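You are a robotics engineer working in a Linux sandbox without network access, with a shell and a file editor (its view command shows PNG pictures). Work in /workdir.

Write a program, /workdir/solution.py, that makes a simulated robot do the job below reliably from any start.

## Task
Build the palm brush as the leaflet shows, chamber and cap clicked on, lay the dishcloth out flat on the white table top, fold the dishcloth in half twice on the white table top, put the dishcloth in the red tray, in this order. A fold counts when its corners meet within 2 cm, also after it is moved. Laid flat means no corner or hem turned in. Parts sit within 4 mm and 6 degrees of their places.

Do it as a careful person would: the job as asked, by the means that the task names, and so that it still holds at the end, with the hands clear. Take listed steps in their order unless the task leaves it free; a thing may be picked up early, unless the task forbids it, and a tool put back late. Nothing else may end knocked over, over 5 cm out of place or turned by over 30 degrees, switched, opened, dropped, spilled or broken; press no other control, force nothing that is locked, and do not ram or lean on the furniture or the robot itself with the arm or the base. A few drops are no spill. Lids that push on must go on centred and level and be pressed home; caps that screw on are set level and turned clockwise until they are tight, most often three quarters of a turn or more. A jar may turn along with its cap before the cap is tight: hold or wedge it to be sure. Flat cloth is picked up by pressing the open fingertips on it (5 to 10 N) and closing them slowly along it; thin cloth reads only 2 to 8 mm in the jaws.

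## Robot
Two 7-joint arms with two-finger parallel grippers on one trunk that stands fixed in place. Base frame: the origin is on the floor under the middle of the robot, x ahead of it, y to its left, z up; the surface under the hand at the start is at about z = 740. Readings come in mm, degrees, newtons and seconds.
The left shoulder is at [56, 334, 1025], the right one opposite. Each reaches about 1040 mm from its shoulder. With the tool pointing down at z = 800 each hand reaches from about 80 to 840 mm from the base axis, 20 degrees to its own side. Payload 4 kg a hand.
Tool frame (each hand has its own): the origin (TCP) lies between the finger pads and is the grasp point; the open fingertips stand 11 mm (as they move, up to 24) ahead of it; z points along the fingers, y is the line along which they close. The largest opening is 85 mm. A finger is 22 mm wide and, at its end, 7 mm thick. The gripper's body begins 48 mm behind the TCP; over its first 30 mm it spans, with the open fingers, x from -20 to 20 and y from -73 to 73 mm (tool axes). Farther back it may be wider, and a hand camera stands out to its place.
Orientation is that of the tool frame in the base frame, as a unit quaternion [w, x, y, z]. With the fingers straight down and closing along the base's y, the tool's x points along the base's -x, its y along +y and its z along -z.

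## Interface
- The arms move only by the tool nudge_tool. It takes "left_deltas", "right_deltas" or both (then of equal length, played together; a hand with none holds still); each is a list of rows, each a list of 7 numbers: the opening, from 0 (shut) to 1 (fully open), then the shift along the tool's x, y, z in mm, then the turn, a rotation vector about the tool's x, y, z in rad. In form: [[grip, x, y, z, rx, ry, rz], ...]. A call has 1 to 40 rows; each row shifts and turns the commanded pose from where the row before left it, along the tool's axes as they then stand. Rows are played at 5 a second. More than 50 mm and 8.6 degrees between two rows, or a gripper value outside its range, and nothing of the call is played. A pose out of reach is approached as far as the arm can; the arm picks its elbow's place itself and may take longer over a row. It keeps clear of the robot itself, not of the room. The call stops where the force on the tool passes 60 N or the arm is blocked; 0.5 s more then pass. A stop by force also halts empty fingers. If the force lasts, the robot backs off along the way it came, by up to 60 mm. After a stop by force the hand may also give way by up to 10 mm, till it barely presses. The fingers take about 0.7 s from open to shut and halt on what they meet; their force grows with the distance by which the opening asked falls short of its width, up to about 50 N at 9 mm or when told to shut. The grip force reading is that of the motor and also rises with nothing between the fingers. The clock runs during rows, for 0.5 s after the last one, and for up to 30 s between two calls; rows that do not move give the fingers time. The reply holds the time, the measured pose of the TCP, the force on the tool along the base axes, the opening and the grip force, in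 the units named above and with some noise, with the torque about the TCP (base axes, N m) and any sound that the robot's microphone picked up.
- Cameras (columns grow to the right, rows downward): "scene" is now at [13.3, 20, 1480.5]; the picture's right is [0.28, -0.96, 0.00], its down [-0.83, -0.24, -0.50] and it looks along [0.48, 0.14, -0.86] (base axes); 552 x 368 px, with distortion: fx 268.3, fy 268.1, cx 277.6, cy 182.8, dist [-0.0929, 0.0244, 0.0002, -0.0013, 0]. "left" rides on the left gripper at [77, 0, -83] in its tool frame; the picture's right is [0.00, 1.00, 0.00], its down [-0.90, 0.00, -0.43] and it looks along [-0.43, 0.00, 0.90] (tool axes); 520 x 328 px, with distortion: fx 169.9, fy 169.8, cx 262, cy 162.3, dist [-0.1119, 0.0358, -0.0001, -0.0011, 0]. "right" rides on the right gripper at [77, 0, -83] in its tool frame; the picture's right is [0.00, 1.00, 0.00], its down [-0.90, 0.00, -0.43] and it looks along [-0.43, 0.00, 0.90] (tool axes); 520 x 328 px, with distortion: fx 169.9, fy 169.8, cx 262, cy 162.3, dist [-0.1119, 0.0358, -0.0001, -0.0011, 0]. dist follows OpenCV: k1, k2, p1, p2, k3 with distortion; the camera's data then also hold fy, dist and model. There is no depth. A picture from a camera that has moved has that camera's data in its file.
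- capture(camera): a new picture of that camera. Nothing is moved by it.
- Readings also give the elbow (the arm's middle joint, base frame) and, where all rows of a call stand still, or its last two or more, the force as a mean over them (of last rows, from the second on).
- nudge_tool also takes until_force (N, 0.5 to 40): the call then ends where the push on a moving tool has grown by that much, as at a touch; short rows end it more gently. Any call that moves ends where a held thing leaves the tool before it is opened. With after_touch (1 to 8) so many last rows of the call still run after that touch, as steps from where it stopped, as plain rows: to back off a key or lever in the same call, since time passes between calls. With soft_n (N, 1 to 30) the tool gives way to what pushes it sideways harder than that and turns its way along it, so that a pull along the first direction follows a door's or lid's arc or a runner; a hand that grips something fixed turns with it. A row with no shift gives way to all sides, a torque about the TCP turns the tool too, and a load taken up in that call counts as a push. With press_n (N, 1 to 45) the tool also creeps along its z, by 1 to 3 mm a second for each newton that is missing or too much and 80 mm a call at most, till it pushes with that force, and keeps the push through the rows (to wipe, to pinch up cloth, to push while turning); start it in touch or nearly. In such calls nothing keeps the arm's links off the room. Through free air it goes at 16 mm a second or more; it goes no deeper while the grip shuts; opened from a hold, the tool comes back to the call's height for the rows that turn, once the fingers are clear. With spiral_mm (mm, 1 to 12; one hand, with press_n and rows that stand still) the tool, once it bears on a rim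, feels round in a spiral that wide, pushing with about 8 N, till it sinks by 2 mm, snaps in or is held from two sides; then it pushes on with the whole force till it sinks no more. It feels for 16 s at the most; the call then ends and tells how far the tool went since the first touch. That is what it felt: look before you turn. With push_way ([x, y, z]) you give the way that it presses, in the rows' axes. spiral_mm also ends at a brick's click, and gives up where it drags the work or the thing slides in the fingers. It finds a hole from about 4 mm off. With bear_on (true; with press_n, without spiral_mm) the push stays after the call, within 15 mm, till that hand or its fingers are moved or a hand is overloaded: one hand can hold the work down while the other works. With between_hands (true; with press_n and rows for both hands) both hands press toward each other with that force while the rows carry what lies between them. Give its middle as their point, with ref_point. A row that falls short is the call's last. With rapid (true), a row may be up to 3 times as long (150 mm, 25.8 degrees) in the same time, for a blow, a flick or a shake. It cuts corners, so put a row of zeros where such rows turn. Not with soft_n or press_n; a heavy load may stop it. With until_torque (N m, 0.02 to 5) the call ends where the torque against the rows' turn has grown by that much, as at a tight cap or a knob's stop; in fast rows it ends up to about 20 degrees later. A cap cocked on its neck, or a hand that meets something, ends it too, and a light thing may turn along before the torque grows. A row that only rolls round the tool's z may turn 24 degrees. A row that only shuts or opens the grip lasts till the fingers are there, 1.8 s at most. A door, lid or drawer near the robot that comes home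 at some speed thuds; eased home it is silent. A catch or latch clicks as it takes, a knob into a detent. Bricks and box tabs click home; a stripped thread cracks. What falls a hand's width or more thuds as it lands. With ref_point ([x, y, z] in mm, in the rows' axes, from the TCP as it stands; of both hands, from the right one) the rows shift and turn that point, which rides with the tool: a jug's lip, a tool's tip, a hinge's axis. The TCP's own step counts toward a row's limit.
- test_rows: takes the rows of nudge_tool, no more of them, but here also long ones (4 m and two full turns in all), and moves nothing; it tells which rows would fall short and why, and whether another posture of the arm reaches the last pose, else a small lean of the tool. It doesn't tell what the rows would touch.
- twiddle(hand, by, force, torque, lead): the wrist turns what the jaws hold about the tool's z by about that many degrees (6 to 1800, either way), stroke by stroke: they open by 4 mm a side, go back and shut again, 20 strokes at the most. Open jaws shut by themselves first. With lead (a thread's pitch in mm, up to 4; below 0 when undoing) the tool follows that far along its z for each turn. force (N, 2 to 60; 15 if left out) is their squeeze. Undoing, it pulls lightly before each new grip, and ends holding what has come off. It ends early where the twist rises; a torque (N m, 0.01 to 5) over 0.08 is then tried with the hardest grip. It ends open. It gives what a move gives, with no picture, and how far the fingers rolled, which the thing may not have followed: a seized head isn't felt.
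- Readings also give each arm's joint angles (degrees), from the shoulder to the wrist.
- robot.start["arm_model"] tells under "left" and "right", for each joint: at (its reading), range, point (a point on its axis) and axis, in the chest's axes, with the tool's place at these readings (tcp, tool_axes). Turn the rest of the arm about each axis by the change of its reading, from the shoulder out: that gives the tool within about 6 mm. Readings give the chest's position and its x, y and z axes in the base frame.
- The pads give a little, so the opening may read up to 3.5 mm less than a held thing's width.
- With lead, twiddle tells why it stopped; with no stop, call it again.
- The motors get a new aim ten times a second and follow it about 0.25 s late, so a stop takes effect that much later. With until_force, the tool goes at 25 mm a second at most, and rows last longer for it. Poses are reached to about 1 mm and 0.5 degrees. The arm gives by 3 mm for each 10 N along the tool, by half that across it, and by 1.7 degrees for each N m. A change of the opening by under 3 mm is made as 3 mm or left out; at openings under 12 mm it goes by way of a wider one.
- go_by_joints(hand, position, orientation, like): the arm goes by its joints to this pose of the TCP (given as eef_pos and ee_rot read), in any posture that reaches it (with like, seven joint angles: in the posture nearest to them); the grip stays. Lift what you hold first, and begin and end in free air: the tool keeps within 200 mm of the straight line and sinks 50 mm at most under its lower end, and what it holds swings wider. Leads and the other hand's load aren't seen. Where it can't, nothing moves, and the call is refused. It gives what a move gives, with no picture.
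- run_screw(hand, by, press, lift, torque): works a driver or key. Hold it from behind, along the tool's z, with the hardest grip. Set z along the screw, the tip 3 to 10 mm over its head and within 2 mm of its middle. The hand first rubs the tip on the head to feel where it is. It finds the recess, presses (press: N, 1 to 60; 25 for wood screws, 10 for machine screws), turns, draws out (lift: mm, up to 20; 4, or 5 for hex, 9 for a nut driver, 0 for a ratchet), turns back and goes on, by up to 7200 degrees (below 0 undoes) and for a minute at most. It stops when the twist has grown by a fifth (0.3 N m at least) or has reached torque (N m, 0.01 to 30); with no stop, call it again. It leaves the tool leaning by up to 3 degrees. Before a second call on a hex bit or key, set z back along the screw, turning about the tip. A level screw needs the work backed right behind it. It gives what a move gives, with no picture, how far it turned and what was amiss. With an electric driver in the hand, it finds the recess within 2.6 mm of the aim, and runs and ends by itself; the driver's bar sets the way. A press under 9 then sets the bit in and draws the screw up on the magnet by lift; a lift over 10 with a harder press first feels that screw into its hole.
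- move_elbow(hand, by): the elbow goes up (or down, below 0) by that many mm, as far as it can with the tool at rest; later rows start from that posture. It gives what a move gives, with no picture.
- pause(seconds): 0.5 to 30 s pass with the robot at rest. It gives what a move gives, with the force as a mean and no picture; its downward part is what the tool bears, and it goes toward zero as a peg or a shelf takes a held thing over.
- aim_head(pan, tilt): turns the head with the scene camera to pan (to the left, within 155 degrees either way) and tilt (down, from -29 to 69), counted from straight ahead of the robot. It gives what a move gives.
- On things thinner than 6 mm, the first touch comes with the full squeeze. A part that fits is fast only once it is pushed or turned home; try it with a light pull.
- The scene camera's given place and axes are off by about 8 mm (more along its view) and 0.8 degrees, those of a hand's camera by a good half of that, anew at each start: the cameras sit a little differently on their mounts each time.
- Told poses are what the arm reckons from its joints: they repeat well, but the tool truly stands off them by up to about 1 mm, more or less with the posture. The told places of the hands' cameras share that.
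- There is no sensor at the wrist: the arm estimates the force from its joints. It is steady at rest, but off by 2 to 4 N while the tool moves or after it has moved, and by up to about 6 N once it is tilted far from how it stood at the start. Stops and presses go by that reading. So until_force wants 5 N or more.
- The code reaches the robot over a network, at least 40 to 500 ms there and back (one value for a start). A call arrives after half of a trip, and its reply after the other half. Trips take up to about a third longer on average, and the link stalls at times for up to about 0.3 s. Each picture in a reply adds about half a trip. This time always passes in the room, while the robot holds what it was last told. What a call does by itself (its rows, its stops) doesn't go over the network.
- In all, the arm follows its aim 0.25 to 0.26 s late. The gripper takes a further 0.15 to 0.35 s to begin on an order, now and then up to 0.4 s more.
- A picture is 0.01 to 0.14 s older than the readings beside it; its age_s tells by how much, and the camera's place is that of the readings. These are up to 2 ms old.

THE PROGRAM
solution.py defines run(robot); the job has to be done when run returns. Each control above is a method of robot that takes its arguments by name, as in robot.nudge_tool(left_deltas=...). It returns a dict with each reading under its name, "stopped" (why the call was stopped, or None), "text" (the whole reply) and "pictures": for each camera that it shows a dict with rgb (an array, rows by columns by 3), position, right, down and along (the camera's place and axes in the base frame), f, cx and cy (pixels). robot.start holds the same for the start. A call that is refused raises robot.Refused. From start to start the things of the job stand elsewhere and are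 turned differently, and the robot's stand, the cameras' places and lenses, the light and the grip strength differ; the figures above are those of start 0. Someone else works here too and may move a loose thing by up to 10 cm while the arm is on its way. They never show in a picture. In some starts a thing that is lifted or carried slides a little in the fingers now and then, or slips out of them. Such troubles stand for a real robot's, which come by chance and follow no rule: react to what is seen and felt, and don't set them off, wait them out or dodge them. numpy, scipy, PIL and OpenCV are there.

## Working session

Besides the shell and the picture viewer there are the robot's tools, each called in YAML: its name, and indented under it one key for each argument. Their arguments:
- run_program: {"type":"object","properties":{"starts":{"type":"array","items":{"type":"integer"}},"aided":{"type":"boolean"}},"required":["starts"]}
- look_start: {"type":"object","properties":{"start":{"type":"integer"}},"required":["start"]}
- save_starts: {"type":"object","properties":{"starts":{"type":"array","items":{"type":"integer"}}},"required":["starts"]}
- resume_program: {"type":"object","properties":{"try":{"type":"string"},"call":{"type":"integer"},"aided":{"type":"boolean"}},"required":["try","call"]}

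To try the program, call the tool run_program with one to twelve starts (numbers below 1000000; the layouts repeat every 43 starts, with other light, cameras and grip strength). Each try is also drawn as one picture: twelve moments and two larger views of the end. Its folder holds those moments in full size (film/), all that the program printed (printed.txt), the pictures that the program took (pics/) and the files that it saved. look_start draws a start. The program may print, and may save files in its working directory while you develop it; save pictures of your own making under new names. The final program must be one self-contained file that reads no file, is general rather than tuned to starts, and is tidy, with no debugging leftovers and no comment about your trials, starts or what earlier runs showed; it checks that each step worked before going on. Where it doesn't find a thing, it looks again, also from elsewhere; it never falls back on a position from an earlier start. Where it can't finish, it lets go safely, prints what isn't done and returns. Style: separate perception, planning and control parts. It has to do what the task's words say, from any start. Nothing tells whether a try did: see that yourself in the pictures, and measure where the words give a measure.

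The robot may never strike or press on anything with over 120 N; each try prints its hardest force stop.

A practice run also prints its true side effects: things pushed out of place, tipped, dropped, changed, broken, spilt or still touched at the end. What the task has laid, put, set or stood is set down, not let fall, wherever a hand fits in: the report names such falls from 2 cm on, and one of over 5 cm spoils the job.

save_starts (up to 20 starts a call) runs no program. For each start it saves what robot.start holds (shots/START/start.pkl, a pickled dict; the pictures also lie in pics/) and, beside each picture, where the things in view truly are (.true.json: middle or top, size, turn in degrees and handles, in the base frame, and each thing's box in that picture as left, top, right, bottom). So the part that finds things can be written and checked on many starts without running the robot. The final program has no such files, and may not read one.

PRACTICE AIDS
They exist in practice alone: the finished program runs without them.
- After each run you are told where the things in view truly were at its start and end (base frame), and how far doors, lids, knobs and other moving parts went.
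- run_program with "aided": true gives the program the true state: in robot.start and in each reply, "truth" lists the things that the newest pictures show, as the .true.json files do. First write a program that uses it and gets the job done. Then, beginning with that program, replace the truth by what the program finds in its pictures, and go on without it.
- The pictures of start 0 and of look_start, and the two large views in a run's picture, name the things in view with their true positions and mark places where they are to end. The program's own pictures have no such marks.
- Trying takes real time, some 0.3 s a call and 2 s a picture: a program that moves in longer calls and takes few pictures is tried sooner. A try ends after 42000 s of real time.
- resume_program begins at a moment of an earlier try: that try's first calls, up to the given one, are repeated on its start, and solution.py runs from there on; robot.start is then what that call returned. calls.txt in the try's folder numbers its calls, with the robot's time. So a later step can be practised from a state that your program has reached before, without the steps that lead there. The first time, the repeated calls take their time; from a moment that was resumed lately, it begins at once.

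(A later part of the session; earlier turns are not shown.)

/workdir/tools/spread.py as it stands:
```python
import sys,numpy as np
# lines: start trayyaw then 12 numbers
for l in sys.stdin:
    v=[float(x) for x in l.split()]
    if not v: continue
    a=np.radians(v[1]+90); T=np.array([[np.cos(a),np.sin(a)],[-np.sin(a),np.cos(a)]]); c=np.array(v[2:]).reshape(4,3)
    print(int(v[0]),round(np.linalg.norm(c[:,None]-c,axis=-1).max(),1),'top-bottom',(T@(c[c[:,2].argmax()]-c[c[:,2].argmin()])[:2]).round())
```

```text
truly, parts that move: sampler box right back ear turns from 90 (shut) to 0 (open) degrees: 0 at the start, 0 to 0 on the way, 0 at the end; sampler box right lid wing turns from 90 (shut) to 0 (open) degrees: 0 at the start, 0 to 0 on the way, 0 at the end; sampler box right side turns from 90 (shut) to 0 (open) degrees: -0 at the start, -0 to -0 on the way, -0 at the end; sampler box lid turns from 90 (shut) to 0 (open) degrees: -0 at the start, -0 to -0 on the way, -0 at the end; sampler box back wall turns from 90 (shut) to 0 (open) degrees: -0 at the start, -0 to -0 on the way, -0 at the end; sampler box right front ear turns from 90 (shut) to 0 (open) degrees: -0 at the start, -0 to -0 on the way, -0 at the end; sampler box left side turns from 90 (shut) to 0 (open) degrees: -0 at the start, -0 to -0 on the way, -0 at the end; sampler box left front ear turns from 90 (shut) to 0 (open) degrees: -0 at the start, -0 to -0 on the way, -0 at the end
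The drain grid is in place.
The bristle head is in place.
The soap chamber is in place.
The push cap is in place.
The job is done.

start 1058: the program ran to its end; ended at 567 s after 310 calls; force stops 0; side effects: none; picture: runs/171_start1058/film.png
truly, at the start (base frame, mm): drip dish middle [713.0, -61.0, 756.0], turned 73.0 degrees; drain grid middle [721.0, 154.0, 748.0], turned -48.0 degrees; bristle head middle [586.0, 106.0, 758.0], turned 47.0 degrees; soap chamber middle [686.0, 34.0, 759.0], turned 94.0 degrees; push cap middle [579.0, -6.0, 750.0], turned -152.0 degrees; dishcloth middle [640.0, -312.0, 758.0], its own corners [[597.0, -284.0, 741.0], [600.0, -374.0, 741.0], [710.0, -378.0, 741.0], [631.0, -215.0, 741.0]], 32% lying open; white table top top [660.0, 100.0, 740.0], turned 90.0 degrees; set tray top [408.0, -65.0, 744.0], turned -95.0 degrees; sandal soap middle [505.0, 265.0, 749.0], turned -81.0 degrees; rose soap middle [420.0, 265.0, 749.0], turned -95.0 degrees; sampler box right side middle [472.0, 364.0, 741.0], turned to -0.0 degrees (shut 90.0, open 0.0); sampler box right back ear middle [561.0, 364.0, 741.0], turned to 0.0 degrees (shut 90.0, open 0.0); sampler box right front ear middle [382.0, 364.0, 741.0], turned to -0.0 degrees (shut 90.0, open 0.0); sampler box right lid wing middle [648.0, 375.0, 741.0], turned to 0.0 degrees (shut 90.0, open 0.0); red tray middle [408.0, -65.0, 754.0], turned -95.0 degrees; sampler box middle [472.0, 470.0, 741.0], turned -90.0 degrees
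truly, at the end (base frame, mm): drip dish middle [714.0, -61.0, 756.0], turned 73.0 degrees; bristle head middle [714.0, -62.0, 782.0], turned 27.0 degrees; soap chamber middle [714.0, -62.0, 812.0], turned 98.0 degrees; push cap middle [714.0, -62.0, 835.0], turned -164.0 degrees; dishcloth middle [415.0, -76.0, 748.0], its own corners [[490.0, -14.0, 749.0], [499.0, -23.0, 745.0], [500.0, -24.0, 747.0], [495.0, -21.0, 749.0]], 26% lying open; white table top top [660.0, 100.0, 740.0], turned 90.0 degrees; set tray top [408.0, -65.0, 744.0], turned -95.0 degrees; sampler box left front ear middle [382.0, 576.0, 741.0], turned to -0.0 degrees (shut 90.0, open 0.0); lemon soap middle [380.0, 675.0, 749.0], turned -102.0 degrees; neem soap middle [465.0, 675.0, 749.0], turned -88.0 degrees; sampler box left side middle [472.0, 576.0, 741.0], turned to -0.0 degrees (shut 90.0, open 0.0); sampler box front wall middle [383.0, 470.0, 741.0], turned to -0.0 degrees (shut 90.0, open 0.0); sampler box wall top middle [355.0, 470.0, 741.0], turned to -0.0 degrees (shut 90.0, open 0.0); sampler box inner wall middle [327.0, 470.0, 741.0], turned to -0.0 degrees (shut 90.0, open 0.0); sampler box middle [472.0, 470.0, 741.0], turned -90.0 degrees; pumice middle [550.0, 675.0, 749.0], turned -74.0 degrees
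truly, parts that move: sampler box right side turns from 90 (shut) to 0 (open) degrees: -0 at the start, -0 to -0 on the way, -0 at the end; sampler box right back ear turns from 90 (shut) to 0 (open) degrees: 0 at the start, 0 to 0 on the way, 0 at the end; sampler box right front ear turns from 90 (shut) to 0 (open) degrees: -0 at the start, -0 to -0 on the way, -0 at the end; sampler box right lid wing turns from 90 (shut) to 0 (open) degrees: 0 at the start, 0 to 0 on the way, 0 at the end; sampler box left front ear turns from 90 (shut) to 0 (open) degrees: -0 at the start, -0 to -0 on the way, -0 at the end; sampler box left side turns from 90 (shut) to 0 (open) degrees: -0 at the start, -0 to -0 on the way, -0 at the end; sampler box front wall turns from 90 (shut) to 0 (open) degrees: -0 at the start, -0 to -0 on the way, -0 at the end; sampler box wall top turns from 90 (shut) to 0 (open) degrees: -0 at the start, -0 to -0 on the way, -0 at the end
The drain grid is in place.
The bristle head is in place.
The soap chamber is in place.
The push cap is in place.
check the brush: the brush stood 2.8 mm off the middle
The job is done.

start 1059: the program ran to its end; ended at 693 s after 307 calls; force stops 0; side effects: none; picture: runs/171_start1059/film.png
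truly, at the start (base frame, mm): drip dish middle [586.0, 307.0, 756.0], turned 157.0 degrees; drain grid middle [555.0, 148.0, 748.0], turned 34.0 degrees; bristle head middle [580.0, -83.0, 758.0], turned -71.0 degrees; soap chamber middle [673.0, -64.0, 759.0], turned 173.0 degrees; push cap middle [639.0, 84.0, 750.0], turned 35.0 degrees; dishcloth middle [572.0, -280.0, 760.0], its own corners [[528.0, -221.0, 741.0], [527.0, -333.0, 741.0], [617.0, -345.0, 741.0], [595.0, -170.0, 741.0]], 29% lying open; white table top top [610.0, 150.0, 740.0], turned 90.0 degrees; set tray top [370.0, 0.0, 744.0], turned -69.0 degrees; red tray middle [370.0, 0.0, 754.0], turned -69.0 degrees; sandal soap middle [455.0, 315.0, 749.0], turned -81.0 degrees; rose soap middle [370.0, 315.0, 749.0], turned -95.0 degrees; sampler box right side middle [422.0, 414.0, 741.0], turned to -0.0 degrees (shut 90.0, open 0.0); brush leaflet middle [852.0, 28.0, 873.0], turned -100.0 degrees; sampler box right front ear middle [332.0, 414.0, 741.0], turned to -0.0 degrees (shut 90.0, open 0.0); sampler box right back ear middle [511.0, 414.0, 741.0], turned to 0.0 degrees (shut 90.0, open 0.0); sampler box right lid wing middle [598.0, 425.0, 741.0], turned to 0.0 degrees (shut 90.0, open 0.0)
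truly, at the end (base frame, mm): drip dish middle [586.0, 307.0, 756.0], turned 157.0 degrees; bristle head middle [588.0, 308.0, 782.0], turned -49.0 degrees; soap chamber middle [588.0, 308.0, 812.0], turned -167.0 degrees; push cap middle [588.0, 308.0, 835.0], turned 56.0 degrees; dishcloth middle [373.0, 7.0, 748.0], its own corners [[411.0, 97.0, 749.0], [403.0, 102.0, 745.0], [405.0, 101.0, 747.0], [413.0, 97.0, 747.0]], 26% lying open; white table top top [610.0, 150.0, 740.0], turned 90.0 degrees; set tray top [369.0, 3.0, 744.0], turned -69.0 degrees; sampler box left side middle [422.0, 626.0, 741.0], turned to -0.0 degrees (shut 90.0, open 0.0); sampler box left front ear middle [332.0, 626.0, 741.0], turned to -0.0 degrees (shut 90.0, open 0.0); sampler box middle [422.0, 520.0, 741.0], turned -90.0 degrees; sampler box front wall middle [333.0, 520.0, 741.0], turned to -0.0 degrees (shut 90.0, open 0.0); neem soap middle [415.0, 725.0, 749.0], turned -88.0 degrees; sampler box wall top middle [305.0, 520.0, 741.0], turned to -0.0 degrees (shut 90.0, open 0.0); lemon soap middle [330.0, 725.0, 749.0], turned -102.0 degrees; sampler box left back ear middle [511.0, 626.0, 741.0], turned to 0.0 degrees (shut 90.0, open 0.0); sampler box inner wall middle [277.0, 520.0, 741.0], turned to -0.0 degrees (shut 90.0, open 0.0)
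truly, parts that move: sampler box right side turns from 90 (shut) to 0 (open) degrees: -0 at the start, -0 to -0 on the way, -0 at the end; sampler box right front ear turns from 90 (shut) to 0 (open) degrees: -0 at the start, -0 to -0 on the way, -0 at the end; sampler box right back ear turns from 90 (shut) to 0 (open) degrees: 0 at the start, 0 to 0 on the way, 0 at the end; sampler box right lid wing turns from 90 (shut) to 0 (open) degrees: 0 at the start, 0 to 0 on the way, 0 at the end; sampler box left side turns from 90 (shut) to 0 (open) degrees: -0 at the start, -0 to -0 on the way, -0 at the end; sampler box left front ear turns from 90 (shut) to 0 (open) degrees: -0 at the start, -0 to -0 on the way, -0 at the end; sampler box front wall turns from 90 (shut) to 0 (open) degrees: -0 at the start, -0 to -0 on the way, -0 at the end; sampler box wall top turns from 90 (shut) to 0 (open) degrees: -0 at the start, -0 to -0 on the way, -0 at the end
The drain grid is in place.
The bristle head is in place.
fit the soap chamber: the fingers missed the soap chamber
The soap chamber is in place.
The push cap is in place.
The job is done.

start 1060: the program ran to its end; ended at 593 s after 311 calls; force stops 0; side effects: none; picture: runs/171_start1060/film.png
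truly, at the start (base frame, mm): drip dish middle [637.0, -67.0, 756.0], turned 14.0 degrees; drain grid middle [523.0, 165.0, 748.0], turned 19.0 degrees; bristle head middle [608.0, 277.0, 758.0], turned -106.0 degrees; soap chamber middle [610.0, 161.0, 759.0], turned -139.0 degrees; push cap middle [601.0, 68.0, 750.0], turned 54.0 degrees; dishcloth middle [580.0, -323.0, 759.0], its own corners [[555.0, -284.0, 741.0], [541.0, -373.0, 741.0], [669.0, -435.0, 742.0], [643.0, -210.0, 741.0]], 33% lying open; white table top top [610.0, 150.0, 740.0], turned 90.0 degrees; set tray top [337.0, 40.0, 744.0], turned -95.0 degrees; sandal soap middle [455.0, 315.0, 749.0], turned -81.0 degrees; rose soap middle [370.0, 315.0, 749.0], turned -95.0 degrees; red tray middle [337.0, 40.0, 754.0], turned -95.0 degrees; sampler box right back ear middle [511.0, 414.0, 741.0], turned to 0.0 degrees (shut 90.0, open 0.0); sampler box right side middle [422.0, 414.0, 741.0], turned to -0.0 degrees (shut 90.0, open 0.0); sampler box right lid wing middle [598.0, 425.0, 741.0], turned to 0.0 degrees (shut 90.0, open 0.0); sampler box right front ear middle [332.0, 414.0, 741.0], turned to -0.0 degrees (shut 90.0, open 0.0); brush leaflet middle [850.0, -30.0, 873.0], turned -91.0 degrees
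truly, at the end (base frame, mm): drip dish middle [637.0, -67.0, 756.0], turned 14.0 degrees; bristle head middle [638.0, -68.0, 782.0], turned -136.0 degrees; soap chamber middle [638.0, -68.0, 812.0], turned -157.0 degrees; push cap middle [638.0, -68.0, 835.0], turned 42.0 degrees; dishcloth middle [344.0, 24.0, 748.0], its own corners [[415.0, 95.0, 748.0], [423.0, 81.0, 745.0], [425.0, 78.0, 746.0], [423.0, 83.0, 747.0]], 26% lying open; white table top top [610.0, 150.0, 740.0], turned 90.0 degrees; set tray top [337.0, 40.0, 744.0], turned -95.0 degrees; sampler box left side middle [422.0, 626.0, 741.0], turned to -0.0 degrees (shut 90.0, open 0.0); sampler box left front ear middle [332.0, 626.0, 741.0], turned to -0.0 degrees (shut 90.0, open 0.0); sampler box middle [422.0, 520.0, 741.0], turned -90.0 degrees; sampler box front wall middle [333.0, 520.0, 741.0], turned to -0.0 degrees (shut 90.0, open 0.0); neem soap middle [415.0, 725.0, 749.0], turned -88.0 degrees; sampler box wall top middle [305.0, 520.0, 741.0], turned to -0.0 degrees (shut 90.0, open 0.0); lemon soap middle [330.0, 725.0, 749.0], turned -102.0 degrees; sampler box left back ear middle [511.0, 626.0, 741.0], turned to 0.0 degrees (shut 90.0, open 0.0); sampler box inner wall middle [277.0, 520.0, 741.0], turned to -0.0 degrees (shut 90.0, open 0.0)
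truly, parts that move: sampler box right back ear turns from 90 (shut) to 0 (open) degrees: 0 at the start, 0 to 0 on the way, 0 at the end; sampler box right side turns from 90 (shut) to 0 (open) degrees: -0 at the start, -0 to -0 on the way, -0 at the end; sampler box right lid wing turns from 90 (shut) to 0 (open) degrees: 0 at the start, 0 to 0 on the way, 0 at the end; sampler box right front ear turns from 90 (shut) to 0 (open) degrees: -0 at the start, -0 to -0 on the way, -0 at the end; sampler box left side turns from 90 (shut) to 0 (open) degrees: -0 at the start, -0 to -0 on the way, -0 at the end; sampler box left front ear turns from 90 (shut) to 0 (open) degrees: -0 at the start, -0 to -0 on the way, -0 at the end; sampler box front wall turns from 90 (shut) to 0 (open) degrees: -0 at the start, -0 to -0 on the way, -0 at the end; sampler box wall top turns from 90 (shut) to 0 (open) degrees: -0 at the start, -0 to -0 on the way, -0 at the end
The drain grid is in place.
The bristle head is in place.
The soap chamber is in place.
The push cap is in place.
The job is done.

start 1061: the program ran to its end; ended at 676 s after 314 calls; force stops 0; side effects: none; picture: runs/171_start1061/film.png
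truly, at the start (base frame, mm): drip dish middle [519.0, 78.0, 756.0], turned -76.0 degrees; drain grid middle [657.0, 192.0, 748.0], turned 64.0 degrees; bristle head middle [525.0, 211.0, 758.0], turned -78.0 degrees; soap chamber middle [697.0, 295.0, 759.0], turned -105.0 degrees; push cap middle [663.0, 17.0, 750.0], turned 42.0 degrees; dishcloth middle [545.0, -290.0, 758.0], its own corners [[470.0, -266.0, 741.0], [529.0, -352.0, 741.0], [639.0, -290.0, 745.0], [550.0, -158.0, 741.0]], 29% lying open; white table top top [610.0, 150.0, 740.0], turned 90.0 degrees; set tray top [341.0, 113.0, 744.0], turned -96.0 degrees; sandal soap middle [455.0, 315.0, 749.0], turned -81.0 degrees; rose soap middle [370.0, 315.0, 749.0], turned -95.0 degrees; sampler box right side middle [422.0, 414.0, 741.0], turned to -0.0 degrees (shut 90.0, open 0.0); sampler box right back ear middle [511.0, 414.0, 741.0], turned to 0.0 degrees (shut 90.0, open 0.0); sampler box right front ear middle [332.0, 414.0, 741.0], turned to -0.0 degrees (shut 90.0, open 0.0); sampler box right lid wing middle [598.0, 425.0, 741.0], turned to 0.0 degrees (shut 90.0, open 0.0); red tray middle [341.0, 113.0, 754.0], turned -96.0 degrees; sampler box middle [422.0, 520.0, 741.0], turned -90.0 degrees
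truly, at the end (base frame, mm): drip dish middle [520.0, 78.0, 756.0], turned -76.0 degrees; bristle head middle [520.0, 78.0, 782.0], turned -91.0 degrees; soap chamber middle [520.0, 78.0, 812.0], turned 158.0 degrees; push cap middle [520.0, 78.0, 835.0], turned 57.0 degrees; dishcloth middle [342.0, 107.0, 748.0], its own corners [[423.0, 165.0, 749.0], [424.0, 165.0, 745.0], [423.0, 166.0, 747.0], [425.0, 162.0, 749.0]], 26% lying open; white table top top [610.0, 150.0, 740.0], turned 90.0 degrees; set tray top [341.0, 113.0, 744.0], turned -96.0 degrees; sampler box left side middle [422.0, 626.0, 741.0], turned to -0.0 degrees (shut 90.0, open 0.0); sampler box left front ear middle [332.0, 626.0, 741.0], turned to -0.0 degrees (shut 90.0, open 0.0); sampler box middle [422.0, 520.0, 741.0], turned -90.0 degrees; sampler box front wall middle [333.0, 520.0, 741.0], turned to -0.0 degrees (shut 90.0, open 0.0); neem soap middle [415.0, 725.0, 749.0], turned -88.0 degrees; sampler box wall top middle [305.0, 520.0, 741.0], turned to -0.0 degrees (shut 90.0, open 0.0); lemon soap middle [330.0, 725.0, 749.0], turned -102.0 degrees; sampler box left back ear middle [511.0, 626.0, 741.0], turned to 0.0 degrees (shut 90.0, open 0.0); sampler box inner wall middle [278.0, 520.0, 741.0], turned to -0.0 degrees (shut 90.0, open 0.0)
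truly, parts that move: sampler box right side turns from 90 (shut) to 0 (open) degrees: -0 at the start, -0 to -0 on the way, -0 at the end; sampler box right back ear turns from 90 (shut) to 0 (open) degrees: 0 at the start, 0 to 0 on the way, 0 at the end; sampler box right front ear turns from 90 (shut) to 0 (open) degrees: -0 at the start, -0 to -0 on the way, -0 at the end; sampler box right lid wing turns from 90 (shut) to 0 (open) degrees: 0 at the start, 0 to 0 on the way, 0 at the end; sampler box left side turns from 90 (shut) to 0 (open) degrees: -0 at the start, -0 to -0 on the way, -0 at the end; sampler box left front ear turns from 90 (shut) to 0 (open) degrees: -0 at the start, -0 to -0 on the way, -0 at the end; sampler box front wall turns from 90 (shut) to 0 (open) degrees: -0 at the start, -0 to -0 on the way, -0 at the end; sampler box wall top turns from 90 (shut) to 0 (open) degrees: -0 at the start, -0 to -0 on the way, -0 at the end
The drain grid is in place.
The bristle head is in place.
The soap chamber is in place.
fit the push cap: the push cap is not where it was seen
The push cap is in place.
check the brush: the brush stood 2.3 mm off the middle
check the brush: the brush stood 1.8 mm off the middle
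The job is done.

start 1062: the program ran to its end; ended at 639 s after 326 calls; force stops 0; side effects: none; picture: runs/171_start1062/film.png
truly, at the start (base frame, mm): drip dish middle [639.0, -35.0, 756.0], turned 159.0 degrees; drain grid middle [581.0, 173.0, 748.0], turned 44.0 degrees; bristle head middle [611.0, 69.0, 758.0], turned -44.0 degrees; soap chamber middle [645.0, 267.0, 759.0], turned -88.0 degrees; push cap middle [661.0, 155.0, 750.0], turned -73.0 degrees; dishcloth middle [541.0, -291.0, 760.0], its own corners [[516.0, -267.0, 741.0], [506.0, -350.0, 742.0], [618.0, -363.0, 741.0], [621.0, -175.0, 741.0]], 29% lying open; white table top top [610.0, 150.0, 740.0], turned 90.0 degrees; set tray top [400.0, 142.0, 744.0], turned -100.0 degrees; sandal soap middle [455.0, 315.0, 749.0], turned -81.0 degrees; red tray middle [400.0, 142.0, 754.0], turned -100.0 degrees; rose soap middle [370.0, 315.0, 749.0], turned -95.0 degrees; sampler box right back ear middle [511.0, 414.0, 741.0], turned to 0.0 degrees (shut 90.0, open 0.0); sampler box right side middle [422.0, 414.0, 741.0], turned to -0.0 degrees (shut 90.0, open 0.0); sampler box right lid wing middle [598.0, 425.0, 741.0], turned to 0.0 degrees (shut 90.0, open 0.0); sampler box right front ear middle [332.0, 414.0, 741.0], turned to -0.0 degrees (shut 90.0, open 0.0); sampler box back wall middle [511.0, 520.0, 741.0], turned to -0.0 degrees (shut 90.0, open 0.0)
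truly, at the end (base frame, mm): drip dish middle [641.0, -35.0, 756.0], turned 159.0 degrees; bristle head middle [641.0, -35.0, 782.0], turned -52.0 degrees; soap chamber middle [641.0, -35.0, 812.0], turned -114.0 degrees; push cap middle [641.0, -35.0, 835.0], turned -88.0 degrees; dishcloth middle [411.0, 149.0, 748.0], its own corners [[491.0, 210.0, 750.0], [489.0, 208.0, 745.0], [491.0, 206.0, 746.0], [491.0, 209.0, 748.0]], 26% lying open; white table top top [610.0, 150.0, 740.0], turned 90.0 degrees; set tray top [400.0, 142.0, 744.0], turned -100.0 degrees; sampler box left side middle [422.0, 626.0, 741.0], turned to -0.0 degrees (shut 90.0, open 0.0); sampler box left front ear middle [332.0, 626.0, 741.0], turned to -0.0 degrees (shut 90.0, open 0.0); sampler box middle [422.0, 520.0, 741.0], turned -90.0 degrees; sampler box front wall middle [333.0, 520.0, 741.0], turned to -0.0 degrees (shut 90.0, open 0.0); neem soap middle [415.0, 725.0, 749.0], turned -88.0 degrees; sampler box wall top middle [305.0, 520.0, 741.0], turned to -0.0 degrees (shut 90.0, open 0.0); sampler box left back ear middle [511.0, 626.0, 741.0], turned to 0.0 degrees (shut 90.0, open 0.0); lemon soap middle [330.0, 725.0, 749.0], turned -102.0 degrees; sampler box inner wall middle [277.0, 520.0, 741.0], turned to -0.0 degrees (shut 90.0, open 0.0)
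truly, parts that move: sampler box right back ear turns from 90 (shut) to 0 (open) degrees: 0 at the start, 0 to 0 on the way, 0 at the end; sampler box right side turns from 90 (shut) to 0 (open) degrees: -0 at the start, -0 to -0 on the way, -0 at the end; sampler box right lid wing turns from 90 (shut) to 0 (open) degrees: 0 at the start, 0 to 0 on the way, 0 at the end; sampler box right front ear turns from 90 (shut) to 0 (open) degrees: -0 at the start, -0 to -0 on the way, -0 at the end; sampler box back wall turns from 90 (shut) to 0 (open) degrees: -0 at the start, -0 to -0 on the way, -0 at the end; sampler box left side turns from 90 (shut) to 0 (open) degrees: -0 at the start, -0 to -0 on the way, -0 at the end; sampler box left front ear turns from 90 (shut) to 0 (open) degrees: -0 at the start, -0 to -0 on the way, -0 at the end; sampler box front wall turns from 90 (shut) to 0 (open) degrees: -0 at the start, -0 to -0 on the way, -0 at the end
fit the drain grid: the drain grid is not where it was seen
The drain grid is in place.
The bristle head is in place.
The soap chamber is in place.
The push cap is in place.
check the brush: the brush stood 2.3 mm off the middle
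The job is done.

start 1063: the program ran to its end; ended at 552 s after 304 calls; force stops 0; side effects: none; picture: runs/171_start1063/film.png
truly, at the start (base frame, mm): drip dish middle [587.0, 86.0, 756.0], turned 0.0 degrees; drain grid middle [577.0, 190.0, 748.0], turned -119.0 degrees; bristle head middle [697.0, 87.0, 758.0], turned 53.0 degrees; soap chamber middle [610.0, -13.0, 759.0], turned -144.0 degrees; push cap middle [447.0, 218.0, 750.0], turned -142.0 degrees; dishcloth middle [566.0, -274.0, 759.0], its own corners [[537.0, -261.0, 741.0], [533.0, -343.0, 741.0], [664.0, -354.0, 741.0], [664.0, -174.0, 741.0]], 30% lying open; white table top top [610.0, 150.0, 740.0], turned 90.0 degrees; set tray top [406.0, 50.0, 744.0], turned -94.0 degrees; sandal soap middle [455.0, 315.0, 749.0], turned -81.0 degrees; rose soap middle [370.0, 315.0, 749.0], turned -95.0 degrees; sampler box right back ear middle [511.0, 414.0, 741.0], turned to 0.0 degrees (shut 90.0, open 0.0); sampler box right side middle [422.0, 414.0, 741.0], turned to -0.0 degrees (shut 90.0, open 0.0); red tray middle [406.0, 50.0, 754.0], turned -94.0 degrees; sampler box right lid wing middle [598.0, 425.0, 741.0], turned to 0.0 degrees (shut 90.0, open 0.0); sampler box right front ear middle [332.0, 414.0, 741.0], turned to -0.0 degrees (shut 90.0, open 0.0); sampler box back wall middle [512.0, 520.0, 741.0], turned to -0.0 degrees (shut 90.0, open 0.0)
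truly, at the end (base frame, mm): drip dish middle [588.0, 86.0, 756.0], turned 0.0 degrees; bristle head middle [588.0, 86.0, 782.0], turned 140.0 degrees; soap chamber middle [588.0, 86.0, 812.0], turned -135.0 degrees; push cap middle [588.0, 86.0, 835.0], turned -150.0 degrees; dishcloth middle [413.0, 31.0, 748.0], its own corners [[486.0, 95.0, 749.0], [492.0, 92.0, 745.0], [490.0, 93.0, 746.0], [491.0, 90.0, 748.0]], 26% lying open; white table top top [610.0, 150.0, 740.0], turned 90.0 degrees; set tray top [406.0, 50.0, 744.0], turned -94.0 degrees; sampler box left side middle [422.0, 626.0, 741.0], turned to -0.0 degrees (shut 90.0, open 0.0); sampler box left front ear middle [332.0, 626.0, 741.0], turned to -0.0 degrees (shut 90.0, open 0.0); sampler box middle [422.0, 520.0, 741.0], turned -90.0 degrees; sampler box front wall middle [333.0, 520.0, 741.0], turned to -0.0 degrees (shut 90.0, open 0.0); neem soap middle [415.0, 725.0, 749.0], turned -88.0 degrees; sampler box wall top middle [305.0, 520.0, 741.0], turned to -0.0 degrees (shut 90.0, open 0.0); lemon soap middle [330.0, 725.0, 749.0], turned -102.0 degrees; sampler box left back ear middle [511.0, 626.0, 741.0], turned to 0.0 degrees (shut 90.0, open 0.0); sampler box inner wall middle [278.0, 520.0, 741.0], turned to -0.0 degrees (shut 90.0, open 0.0)
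truly, parts that move: sampler box right back ear turns from 90 (shut) to 0 (open) degrees: 0 at the start, 0 to 0 on the way, 0 at the end; sampler box right side turns from 90 (shut) to 0 (open) degrees: -0 at the start, -0 to -0 on the way, -0 at the end; sampler box right lid wing turns from 90 (shut) to 0 (open) degrees: 0 at the start, 0 to 0 on the way, 0 at the end; sampler box right front ear turns from 90 (shut) to 0 (open) degrees: -0 at the start, -0 to -0 on the way, -0 at the end; sampler box back wall turns from 90 (shut) to 0 (open) degrees: -0 at the start, -0 to -0 on the way, -0 at the end; sampler box left side turns from 90 (shut) to 0 (open) degrees: -0 at the start, -0 to -0 on the way, -0 at the end; sampler box left front ear turns from 90 (shut) to 0 (open) degrees: -0 at the start, -0 to -0 on the way, -0 at the end; sampler box front wall turns from 90 (shut) to 0 (open) degrees: -0 at the start, -0 to -0 on the way, -0 at the end
The drain grid is in place.
The bristle head is in place.
The soap chamber is in place.
The push cap is in place.
check the brush: the brush stood 2.4 mm off the middle
The job is done.

start 1064: the program ran to its end; ended at 633 s after 332 calls; force stops 0; side effects: none; picture: runs/171_start1064/film.png
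truly, at the start (base frame, mm): drip dish middle [617.0, 73.0, 756.0], turned 9.0 degrees; drain grid middle [570.0, 193.0, 748.0], turned -81.0 degrees; bristle head middle [654.0, 310.0, 758.0], turned 176.0 degrees; soap chamber middle [686.0, 416.0, 759.0], turned -136.0 degrees; push cap middle [766.0, 151.0, 750.0], turned 159.0 degrees; dishcloth middle [622.0, -169.0, 760.0], its own corners [[603.0, -132.0, 741.0], [579.0, -220.0, 741.0], [694.0, -279.0, 741.0], [724.0, -73.0, 745.0]], 29% lying open; white table top top [660.0, 250.0, 740.0], turned 90.0 degrees; set tray top [395.0, 194.0, 744.0], turned -81.0 degrees; rose soap middle [420.0, 415.0, 749.0], turned -95.0 degrees; sandal soap middle [505.0, 415.0, 749.0], turned -81.0 degrees; red tray middle [395.0, 194.0, 754.0], turned -81.0 degrees; sampler box right side middle [472.0, 514.0, 741.0], turned to -0.0 degrees (shut 90.0, open 0.0); sampler box right front ear middle [382.0, 514.0, 741.0], turned to -0.0 degrees (shut 90.0, open 0.0); sampler box right back ear middle [561.0, 514.0, 741.0], turned to 0.0 degrees (shut 90.0, open 0.0); sampler box right lid wing middle [648.0, 525.0, 741.0], turned to 0.0 degrees (shut 90.0, open 0.0); sampler box middle [472.0, 620.0, 741.0], turned -90.0 degrees
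truly, at the end (base frame, mm): drip dish middle [617.0, 73.0, 756.0], turned 9.0 degrees; bristle head middle [616.0, 72.0, 782.0], turned 167.0 degrees; soap chamber middle [616.0, 72.0, 812.0], turned 114.0 degrees; push cap middle [616.0, 72.0, 835.0], turned 146.0 degrees; dishcloth middle [417.0, 197.0, 748.0], its own corners [[475.0, 278.0, 751.0], [478.0, 270.0, 745.0], [478.0, 270.0, 747.0], [478.0, 270.0, 749.0]], 26% lying open; white table top top [660.0, 250.0, 740.0], turned 90.0 degrees; set tray top [395.0, 194.0, 744.0], turned -81.0 degrees; sampler box front wall middle [383.0, 620.0, 741.0], turned to -0.0 degrees (shut 90.0, open 0.0); sampler box wall top middle [355.0, 620.0, 741.0], turned to -0.0 degrees (shut 90.0, open 0.0); sampler box inner wall middle [327.0, 620.0, 741.0], turned to -0.0 degrees (shut 90.0, open 0.0); sampler box middle [472.0, 620.0, 741.0], turned -90.0 degrees; sampler box right front ear middle [382.0, 514.0, 741.0], turned to -0.0 degrees (shut 90.0, open 0.0); sampler box right side middle [472.0, 514.0, 741.0], turned to -0.0 degrees (shut 90.0, open 0.0); sampler box left front ear middle [382.0, 726.0, 741.0], turned to -0.0 degrees (shut 90.0, open 0.0); sampler box left side middle [472.0, 726.0, 741.0], turned to -0.0 degrees (shut 90.0, open 0.0); sampler box back wall middle [561.0, 620.0, 741.0], turned to -0.0 degrees (shut 90.0, open 0.0)
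truly, parts that move: sampler box right side turns from 90 (shut) to 0 (open) degrees: -0 at the start, -0 to -0 on the way, -0 at the end; sampler box right front ear turns from 90 (shut) to 0 (open) degrees: -0 at the start, -0 to -0 on the way, -0 at the end; sampler box right back ear turns from 90 (shut) to 0 (open) degrees: 0 at the start, 0 to 0 on the way, 0 at the end; sampler box right lid wing turns from 90 (shut) to 0 (open) degrees: 0 at the start, 0 to 0 on the way, 0 at the end; sampler box front wall turns from 90 (shut) to 0 (open) degrees: -0 at the start, -0 to -0 on the way, -0 at the end; sampler box wall top turns from 90 (shut) to 0 (open) degrees: -0 at the start, -0 to -0 on the way, -0 at the end; sampler box inner wall turns from 90 (shut) to 0 (open) degrees: -0 at the start, -0 to -0 on the way, -0 at the end; sampler box left front ear turns from 90 (shut) to 0 (open) degrees: -0 at the start, -0 to -0 on the way, -0 at the end
fit the drain grid: the drain grid is not where it was seen
The drain grid is in place.
The bristle head is in place.
The soap chamber is in place.
The push cap is in place.
check the brush: the brush stood 2.2 mm off the middle
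The job is done.

start 1065: the program ran to its end; ended at 614 s after 319 calls; force stops 0; side effects: none; picture: runs/171_start1065/film.png
truly, at the start (base frame, mm): drip dish middle [702.0, 81.0, 756.0], turned -58.0 degrees; drain grid middle [736.0, 177.0, 748.0], turned -92.0 degrees; bristle head middle [591.0, 330.0, 758.0], turned 3.0 degrees; soap chamber middle [639.0, -55.0, 759.0], turned 85.0 degrees; push cap middle [571.0, 166.0, 750.0], turned 173.0 degrees; dishcloth middle [625.0, -253.0, 760.0], its own corners [[594.0, -224.0, 741.0], [579.0, -311.0, 741.0], [694.0, -332.0, 741.0], [718.0, -142.0, 741.0]], 32% lying open; white table top top [660.0, 150.0, 740.0], turned 90.0 degrees; set tray top [407.0, 75.0, 744.0], turned -97.0 degrees; sandal soap middle [505.0, 315.0, 749.0], turned -81.0 degrees; sampler box right back ear middle [561.0, 414.0, 741.0], turned to 0.0 degrees (shut 90.0, open 0.0); rose soap middle [420.0, 315.0, 749.0], turned -95.0 degrees; sampler box right side middle [472.0, 414.0, 741.0], turned to -0.0 degrees (shut 90.0, open 0.0); sampler box right lid wing middle [648.0, 425.0, 741.0], turned to 0.0 degrees (shut 90.0, open 0.0); sampler box right front ear middle [382.0, 414.0, 741.0], turned to -0.0 degrees (shut 90.0, open 0.0); sampler box back wall middle [562.0, 520.0, 741.0], turned to -0.0 degrees (shut 90.0, open 0.0); sampler box middle [472.0, 520.0, 741.0], turned -90.0 degrees
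truly, at the end (base frame, mm): drip dish middle [702.0, 80.0, 756.0], turned -58.0 degrees; bristle head middle [703.0, 81.0, 782.0], turned -18.0 degrees; soap chamber middle [703.0, 81.0, 812.0], turned 97.0 degrees; push cap middle [703.0, 81.0, 835.0], turned 154.0 degrees; dishcloth middle [408.0, 64.0, 748.0], its own corners [[484.0, 126.0, 750.0], [490.0, 120.0, 745.0], [489.0, 120.0, 747.0], [489.0, 120.0, 749.0]], 26% lying open; white table top top [660.0, 150.0, 740.0], turned 90.0 degrees; set tray top [407.0, 75.0, 744.0], turned -97.0 degrees; sampler box left front ear middle [382.0, 626.0, 741.0], turned to -0.0 degrees (shut 90.0, open 0.0); sampler box front wall middle [383.0, 520.0, 741.0], turned to -0.0 degrees (shut 90.0, open 0.0); sampler box wall top middle [355.0, 520.0, 741.0], turned to -0.0 degrees (shut 90.0, open 0.0); sampler box left side middle [472.0, 626.0, 741.0], turned to -0.0 degrees (shut 90.0, open 0.0); sampler box inner wall middle [328.0, 520.0, 741.0], turned to -0.0 degrees (shut 90.0, open 0.0); lemon soap middle [380.0, 725.0, 749.0], turned -102.0 degrees; sampler box middle [472.0, 520.0, 741.0], turned -90.0 degrees; neem soap middle [465.0, 725.0, 749.0], turned -88.0 degrees; sampler box left back ear middle [561.0, 626.0, 741.0], turned to 0.0 degrees (shut 90.0, open 0.0)
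truly, parts that move: sampler box right back ear turns from 90 (shut) to 0 (open) degrees: 0 at the start, 0 to 0 on the way, 0 at the end; sampler box right side turns from 90 (shut) to 0 (open) degrees: -0 at the start, -0 to -0 on the way, -0 at the end; sampler box right lid wing turns from 90 (shut) to 0 (open) degrees: 0 at the start, 0 to 0 on the way, 0 at the end; sampler box right front ear turns from 90 (shut) to 0 (open) degrees: -0 at the start, -0 to -0 on the way, -0 at the end; sampler box back wall turns from 90 (shut) to 0 (open) degrees: -0 at the start, -0 to -0 on the way, -0 at the end; sampler box left front ear turns from 90 (shut) to 0 (open) degrees: -0 at the start, -0 to -0 on the way, -0 at the end; sampler box front wall turns from 90 (shut) to 0 (open) degrees: -0 at the start, -0 to -0 on the way, -0 at the end; sampler box left side turns from 90 (shut) to 0 (open) degrees: -0 at the start, -0 to -0 on the way, -0 at the end
fit the drain grid: the drain grid is not where it was seen
fit the drain grid: the fingers missed the drain grid
The drain grid is in place.
The bristle head is in place.
The soap chamber is in place.
The push cap is in place.
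check the brush: the brush stood 2.2 mm off the middle
The job is done.

start 1066: the program ran to its end; ended at 688 s after 324 calls; force stops 0; side effects: none; picture: runs/171_start1066/film.png
truly, at the start (base frame, mm): drip dish middle [546.0, -6.0, 756.0], turned 88.0 degrees; drain grid middle [693.0, 129.0, 748.0], turned 95.0 degrees; bristle head middle [686.0, 250.0, 758.0], turned -152.0 degrees; soap chamber middle [545.0, 94.0, 759.0], turned -130.0 degrees; push cap middle [626.0, 26.0, 750.0], turned 2.0 degrees; dishcloth middle [599.0, -263.0, 756.0], its own corners [[555.0, -245.0, 741.0], [562.0, -331.0, 741.0], [720.0, -361.0, 741.0], [664.0, -131.0, 741.0]], 40% lying open; white table top top [610.0, 150.0, 740.0], turned 90.0 degrees; set tray top [365.0, 42.0, 744.0], turned -74.0 degrees; sandal soap middle [455.0, 315.0, 749.0], turned -81.0 degrees; rose soap middle [370.0, 315.0, 749.0], turned -95.0 degrees; sampler box right back ear middle [511.0, 414.0, 741.0], turned to 0.0 degrees (shut 90.0, open 0.0); sampler box right side middle [422.0, 414.0, 741.0], turned to -0.0 degrees (shut 90.0, open 0.0); sampler box right lid wing middle [598.0, 425.0, 741.0], turned to 0.0 degrees (shut 90.0, open 0.0); red tray middle [365.0, 42.0, 754.0], turned -74.0 degrees; sampler box right front ear middle [332.0, 414.0, 741.0], turned to -0.0 degrees (shut 90.0, open 0.0); sampler box back wall middle [511.0, 520.0, 741.0], turned to -0.0 degrees (shut 90.0, open 0.0)
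truly, at the end (base frame, mm): drip dish middle [547.0, -6.0, 756.0], turned 88.0 degrees; drain grid middle [547.0, -4.0, 756.0], turned -160.0 degrees; bristle head middle [546.0, -5.0, 782.0], turned -74.0 degrees; soap chamber middle [546.0, -5.0, 812.0], turned -141.0 degrees; push cap middle [546.0, -5.0, 835.0], turned 4.0 degrees; dishcloth middle [369.0, 48.0, 748.0], its own corners [[408.0, 137.0, 749.0], [407.0, 142.0, 745.0], [406.0, 141.0, 747.0], [410.0, 139.0, 747.0]], 26% lying open; white table top top [610.0, 150.0, 740.0], turned 90.0 degrees; set tray top [365.0, 42.0, 744.0], turned -74.0 degrees; sampler box left side middle [422.0, 626.0, 741.0], turned to -0.0 degrees (shut 90.0, open 0.0); sampler box left front ear middle [332.0, 626.0, 741.0], turned to -0.0 degrees (shut 90.0, open 0.0); sampler box middle [422.0, 520.0, 741.0], turned -90.0 degrees; sampler box front wall middle [333.0, 520.0, 741.0], turned to -0.0 degrees (shut 90.0, open 0.0); neem soap middle [415.0, 725.0, 749.0], turned -88.0 degrees; sampler box wall top middle [305.0, 520.0, 741.0], turned to -0.0 degrees (shut 90.0, open 0.0); lemon soap middle [330.0, 725.0, 749.0], turned -102.0 degrees; sampler box left back ear middle [511.0, 626.0, 741.0], turned to 0.0 degrees (shut 90.0, open 0.0)
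truly, parts that move: sampler box right back ear turns from 90 (shut) to 0 (open) degrees: 0 at the start, 0 to 0 on the way, 0 at the end; sampler box right side turns from 90 (shut) to 0 (open) degrees: -0 at the start, -0 to -0 on the way, -0 at the end; sampler box right lid wing turns from 90 (shut) to 0 (open) degrees: 0 at the start, 0 to 0 on the way, 0 at the end; sampler box right front ear turns from 90 (shut) to 0 (open) degrees: -0 at the start, -0 to -0 on the way, -0 at the end; sampler box back wall turns from 90 (shut) to 0 (open) degrees: -0 at the start, -0 to -0 on the way, -0 at the end; sampler box left side turns from 90 (shut) to 0 (open) degrees: -0 at the start, -0 to -0 on the way, -0 at the end; sampler box left front ear turns from 90 (shut) to 0 (open) degrees: -0 at the start, -0 to -0 on the way, -0 at the end; sampler box front wall turns from 90 (shut) to 0 (open) degrees: -0 at the start, -0 to -0 on the way, -0 at the end
The drain grid is in place.
The bristle head is in place.
The soap chamber is in place.
The push cap is in place.
check the brush: the brush stood 2.6 mm off the middle
The job is done.
```

```bash
cd /workdir && python tools/spread.py <<'E' | tr '\n' ';' | tee /tmp/s171
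1055 -91 468 62 750 470 69 745 472 66 746 473 62 748
1057 -86 398 137 745 403 149 745 406 158 745 394 146 749
1058 -95 490 -14 749 499 -23 745 500 -24 747 495 -21 749
1059 -69 411 97 749 403 102 745 405 101 747 413 97 747
1060 -95 415 95 748 423 81 745 425 78 746 423 83 747
1061 -96 423 165 749 424 165 745 423 166 747 425 162 749
1062 -100 491 210 750 489 208 745 491 206 746 491 209 748
1063 -94 486 95 749 492 92 745 490 93 746 491 90 748
1064 -81 475 278 751 478 270 745 478 270 747 478 270 749
1065 -97 484 126 750 490 120 745 489 120 747 489 120 749
1066 -74 408 137 749 407 142 745 406 141 747 410 139 747
E
echo; sed -n '/^def find_part/,/^def find_fallen/p' f/27_parts.py | head -90; python - <<'E'
import cv2,glob,numpy as np
fs=sorted(glob.glob('runs/171_start1056/pics/*.png')); print([f.split('/')[-1][:-4] for f in fs][13:])
g=[f for f in fs if 'scene' not in f][10:12]; s=[f for f in fs if 'scene' in f][-1]
ims=[cv2.imread(f) for f in g]+[cv2.imread(s)[:328]]
cv2.imwrite('v/a.png',np.hstack(ims))
E
```

```text
1055 8.8 top-bottom [-2. -7.];1057 22.5 top-bottom [-3.  9.];1058 14.3 top-bottom [-10.   8.];1059 11.4 top-bottom [ 6. -8.];1060 19.8 top-bottom [-9. 13.];1061 5.1 top-bottom [-1. -0.];1062 5.7 top-bottom [2. 2.];1063 7.8 top-bottom [-6.  3.];1064 10.4 top-bottom [-2.  8.];1065 9.8 top-bottom [-7.  5.];1066 6.5 top-bottom [-0. -5.];
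def find_part(view, part, area=WORK_AREA, base=TABLE_Z, avoid=()):
    """The rough place of a part within an area, or None. Places in avoid are passed over."""
    low, high = np.array(area[0], float), np.array(area[1], float)
    height = part.height if part is DISH else 0.6 * part.height
    top = TopView(view, base + height, low - 60, high + 60, 2.5)
    scores = part_scores(top, part) * ((top.places >= low) & (top.places <= high)).all(axis=-1)
    for place in avoid:
        scores[np.linalg.norm(top.places - place, axis=-1) < 35] = 0
    nearer_first = scores - 0.003 * np.maximum(top.places[..., 0] - LEAFLET_FOOT, 0) * (high[0] - low[0] > 200)
    best = np.unravel_index(np.where(scores > 0.45, nearer_first, -1).argmax(), scores.shape)
    return top.places[best] if scores[best] > 0.45 else None


def fit_circle(view, part, rough, base=TABLE_Z):
    """The centre of a part seen from straight above, or None if its edge does not fit."""
    image, z = part.outline_image(view), base + part.edge_height
    outward = np.array([toward(angle) for angle in range(0, 360, 5)])
    centre, radius = np.asarray(rough, float), part.edge_diameter / 2 + 1
    for reach in (6.0, 4.0, 3.0):
        pixels, contrast = find_edges(view, image, at_height(centre + outward * radius, z),
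                                      at_height(outward, 0.0), reach)
        good = contrast > 0.25 * np.percentile(contrast, 70)
        if good.sum() < 40:
            return None
        points = view.on_plane(pixels[good], z)
        fit = least_squares(lambda c: np.linalg.norm(points - c[:2], axis=1) - c[2], [*centre, radius],
                            loss="cauchy", f_scale=0.5)
        centre, radius = fit.x[:2], fit.x[2]
    if abs(radius - part.edge_diameter / 2) > 3.5 or np.percentile(np.abs(fit.fun), 70) > 1.0:
        return None
    return centre


@dataclass(frozen=True)
class Fallen:
    """A part that lies on its side (tilt 90), with its axis at this heading, or upside down (tilt 180)."""

    middle: np.ndarray
    tilt: float
    axis: float = None


def find_fallen(view, part, rough, inverted):
['030_right', '032_right', '035_scene', '037_left', '040_scene', '042_left', '045_scene', '047_left', '050_scene', '052_left', '055_scene', '057_left', '060_scene', '062_left', '065_scene', '067_left', '070_scene', '072_left']
```

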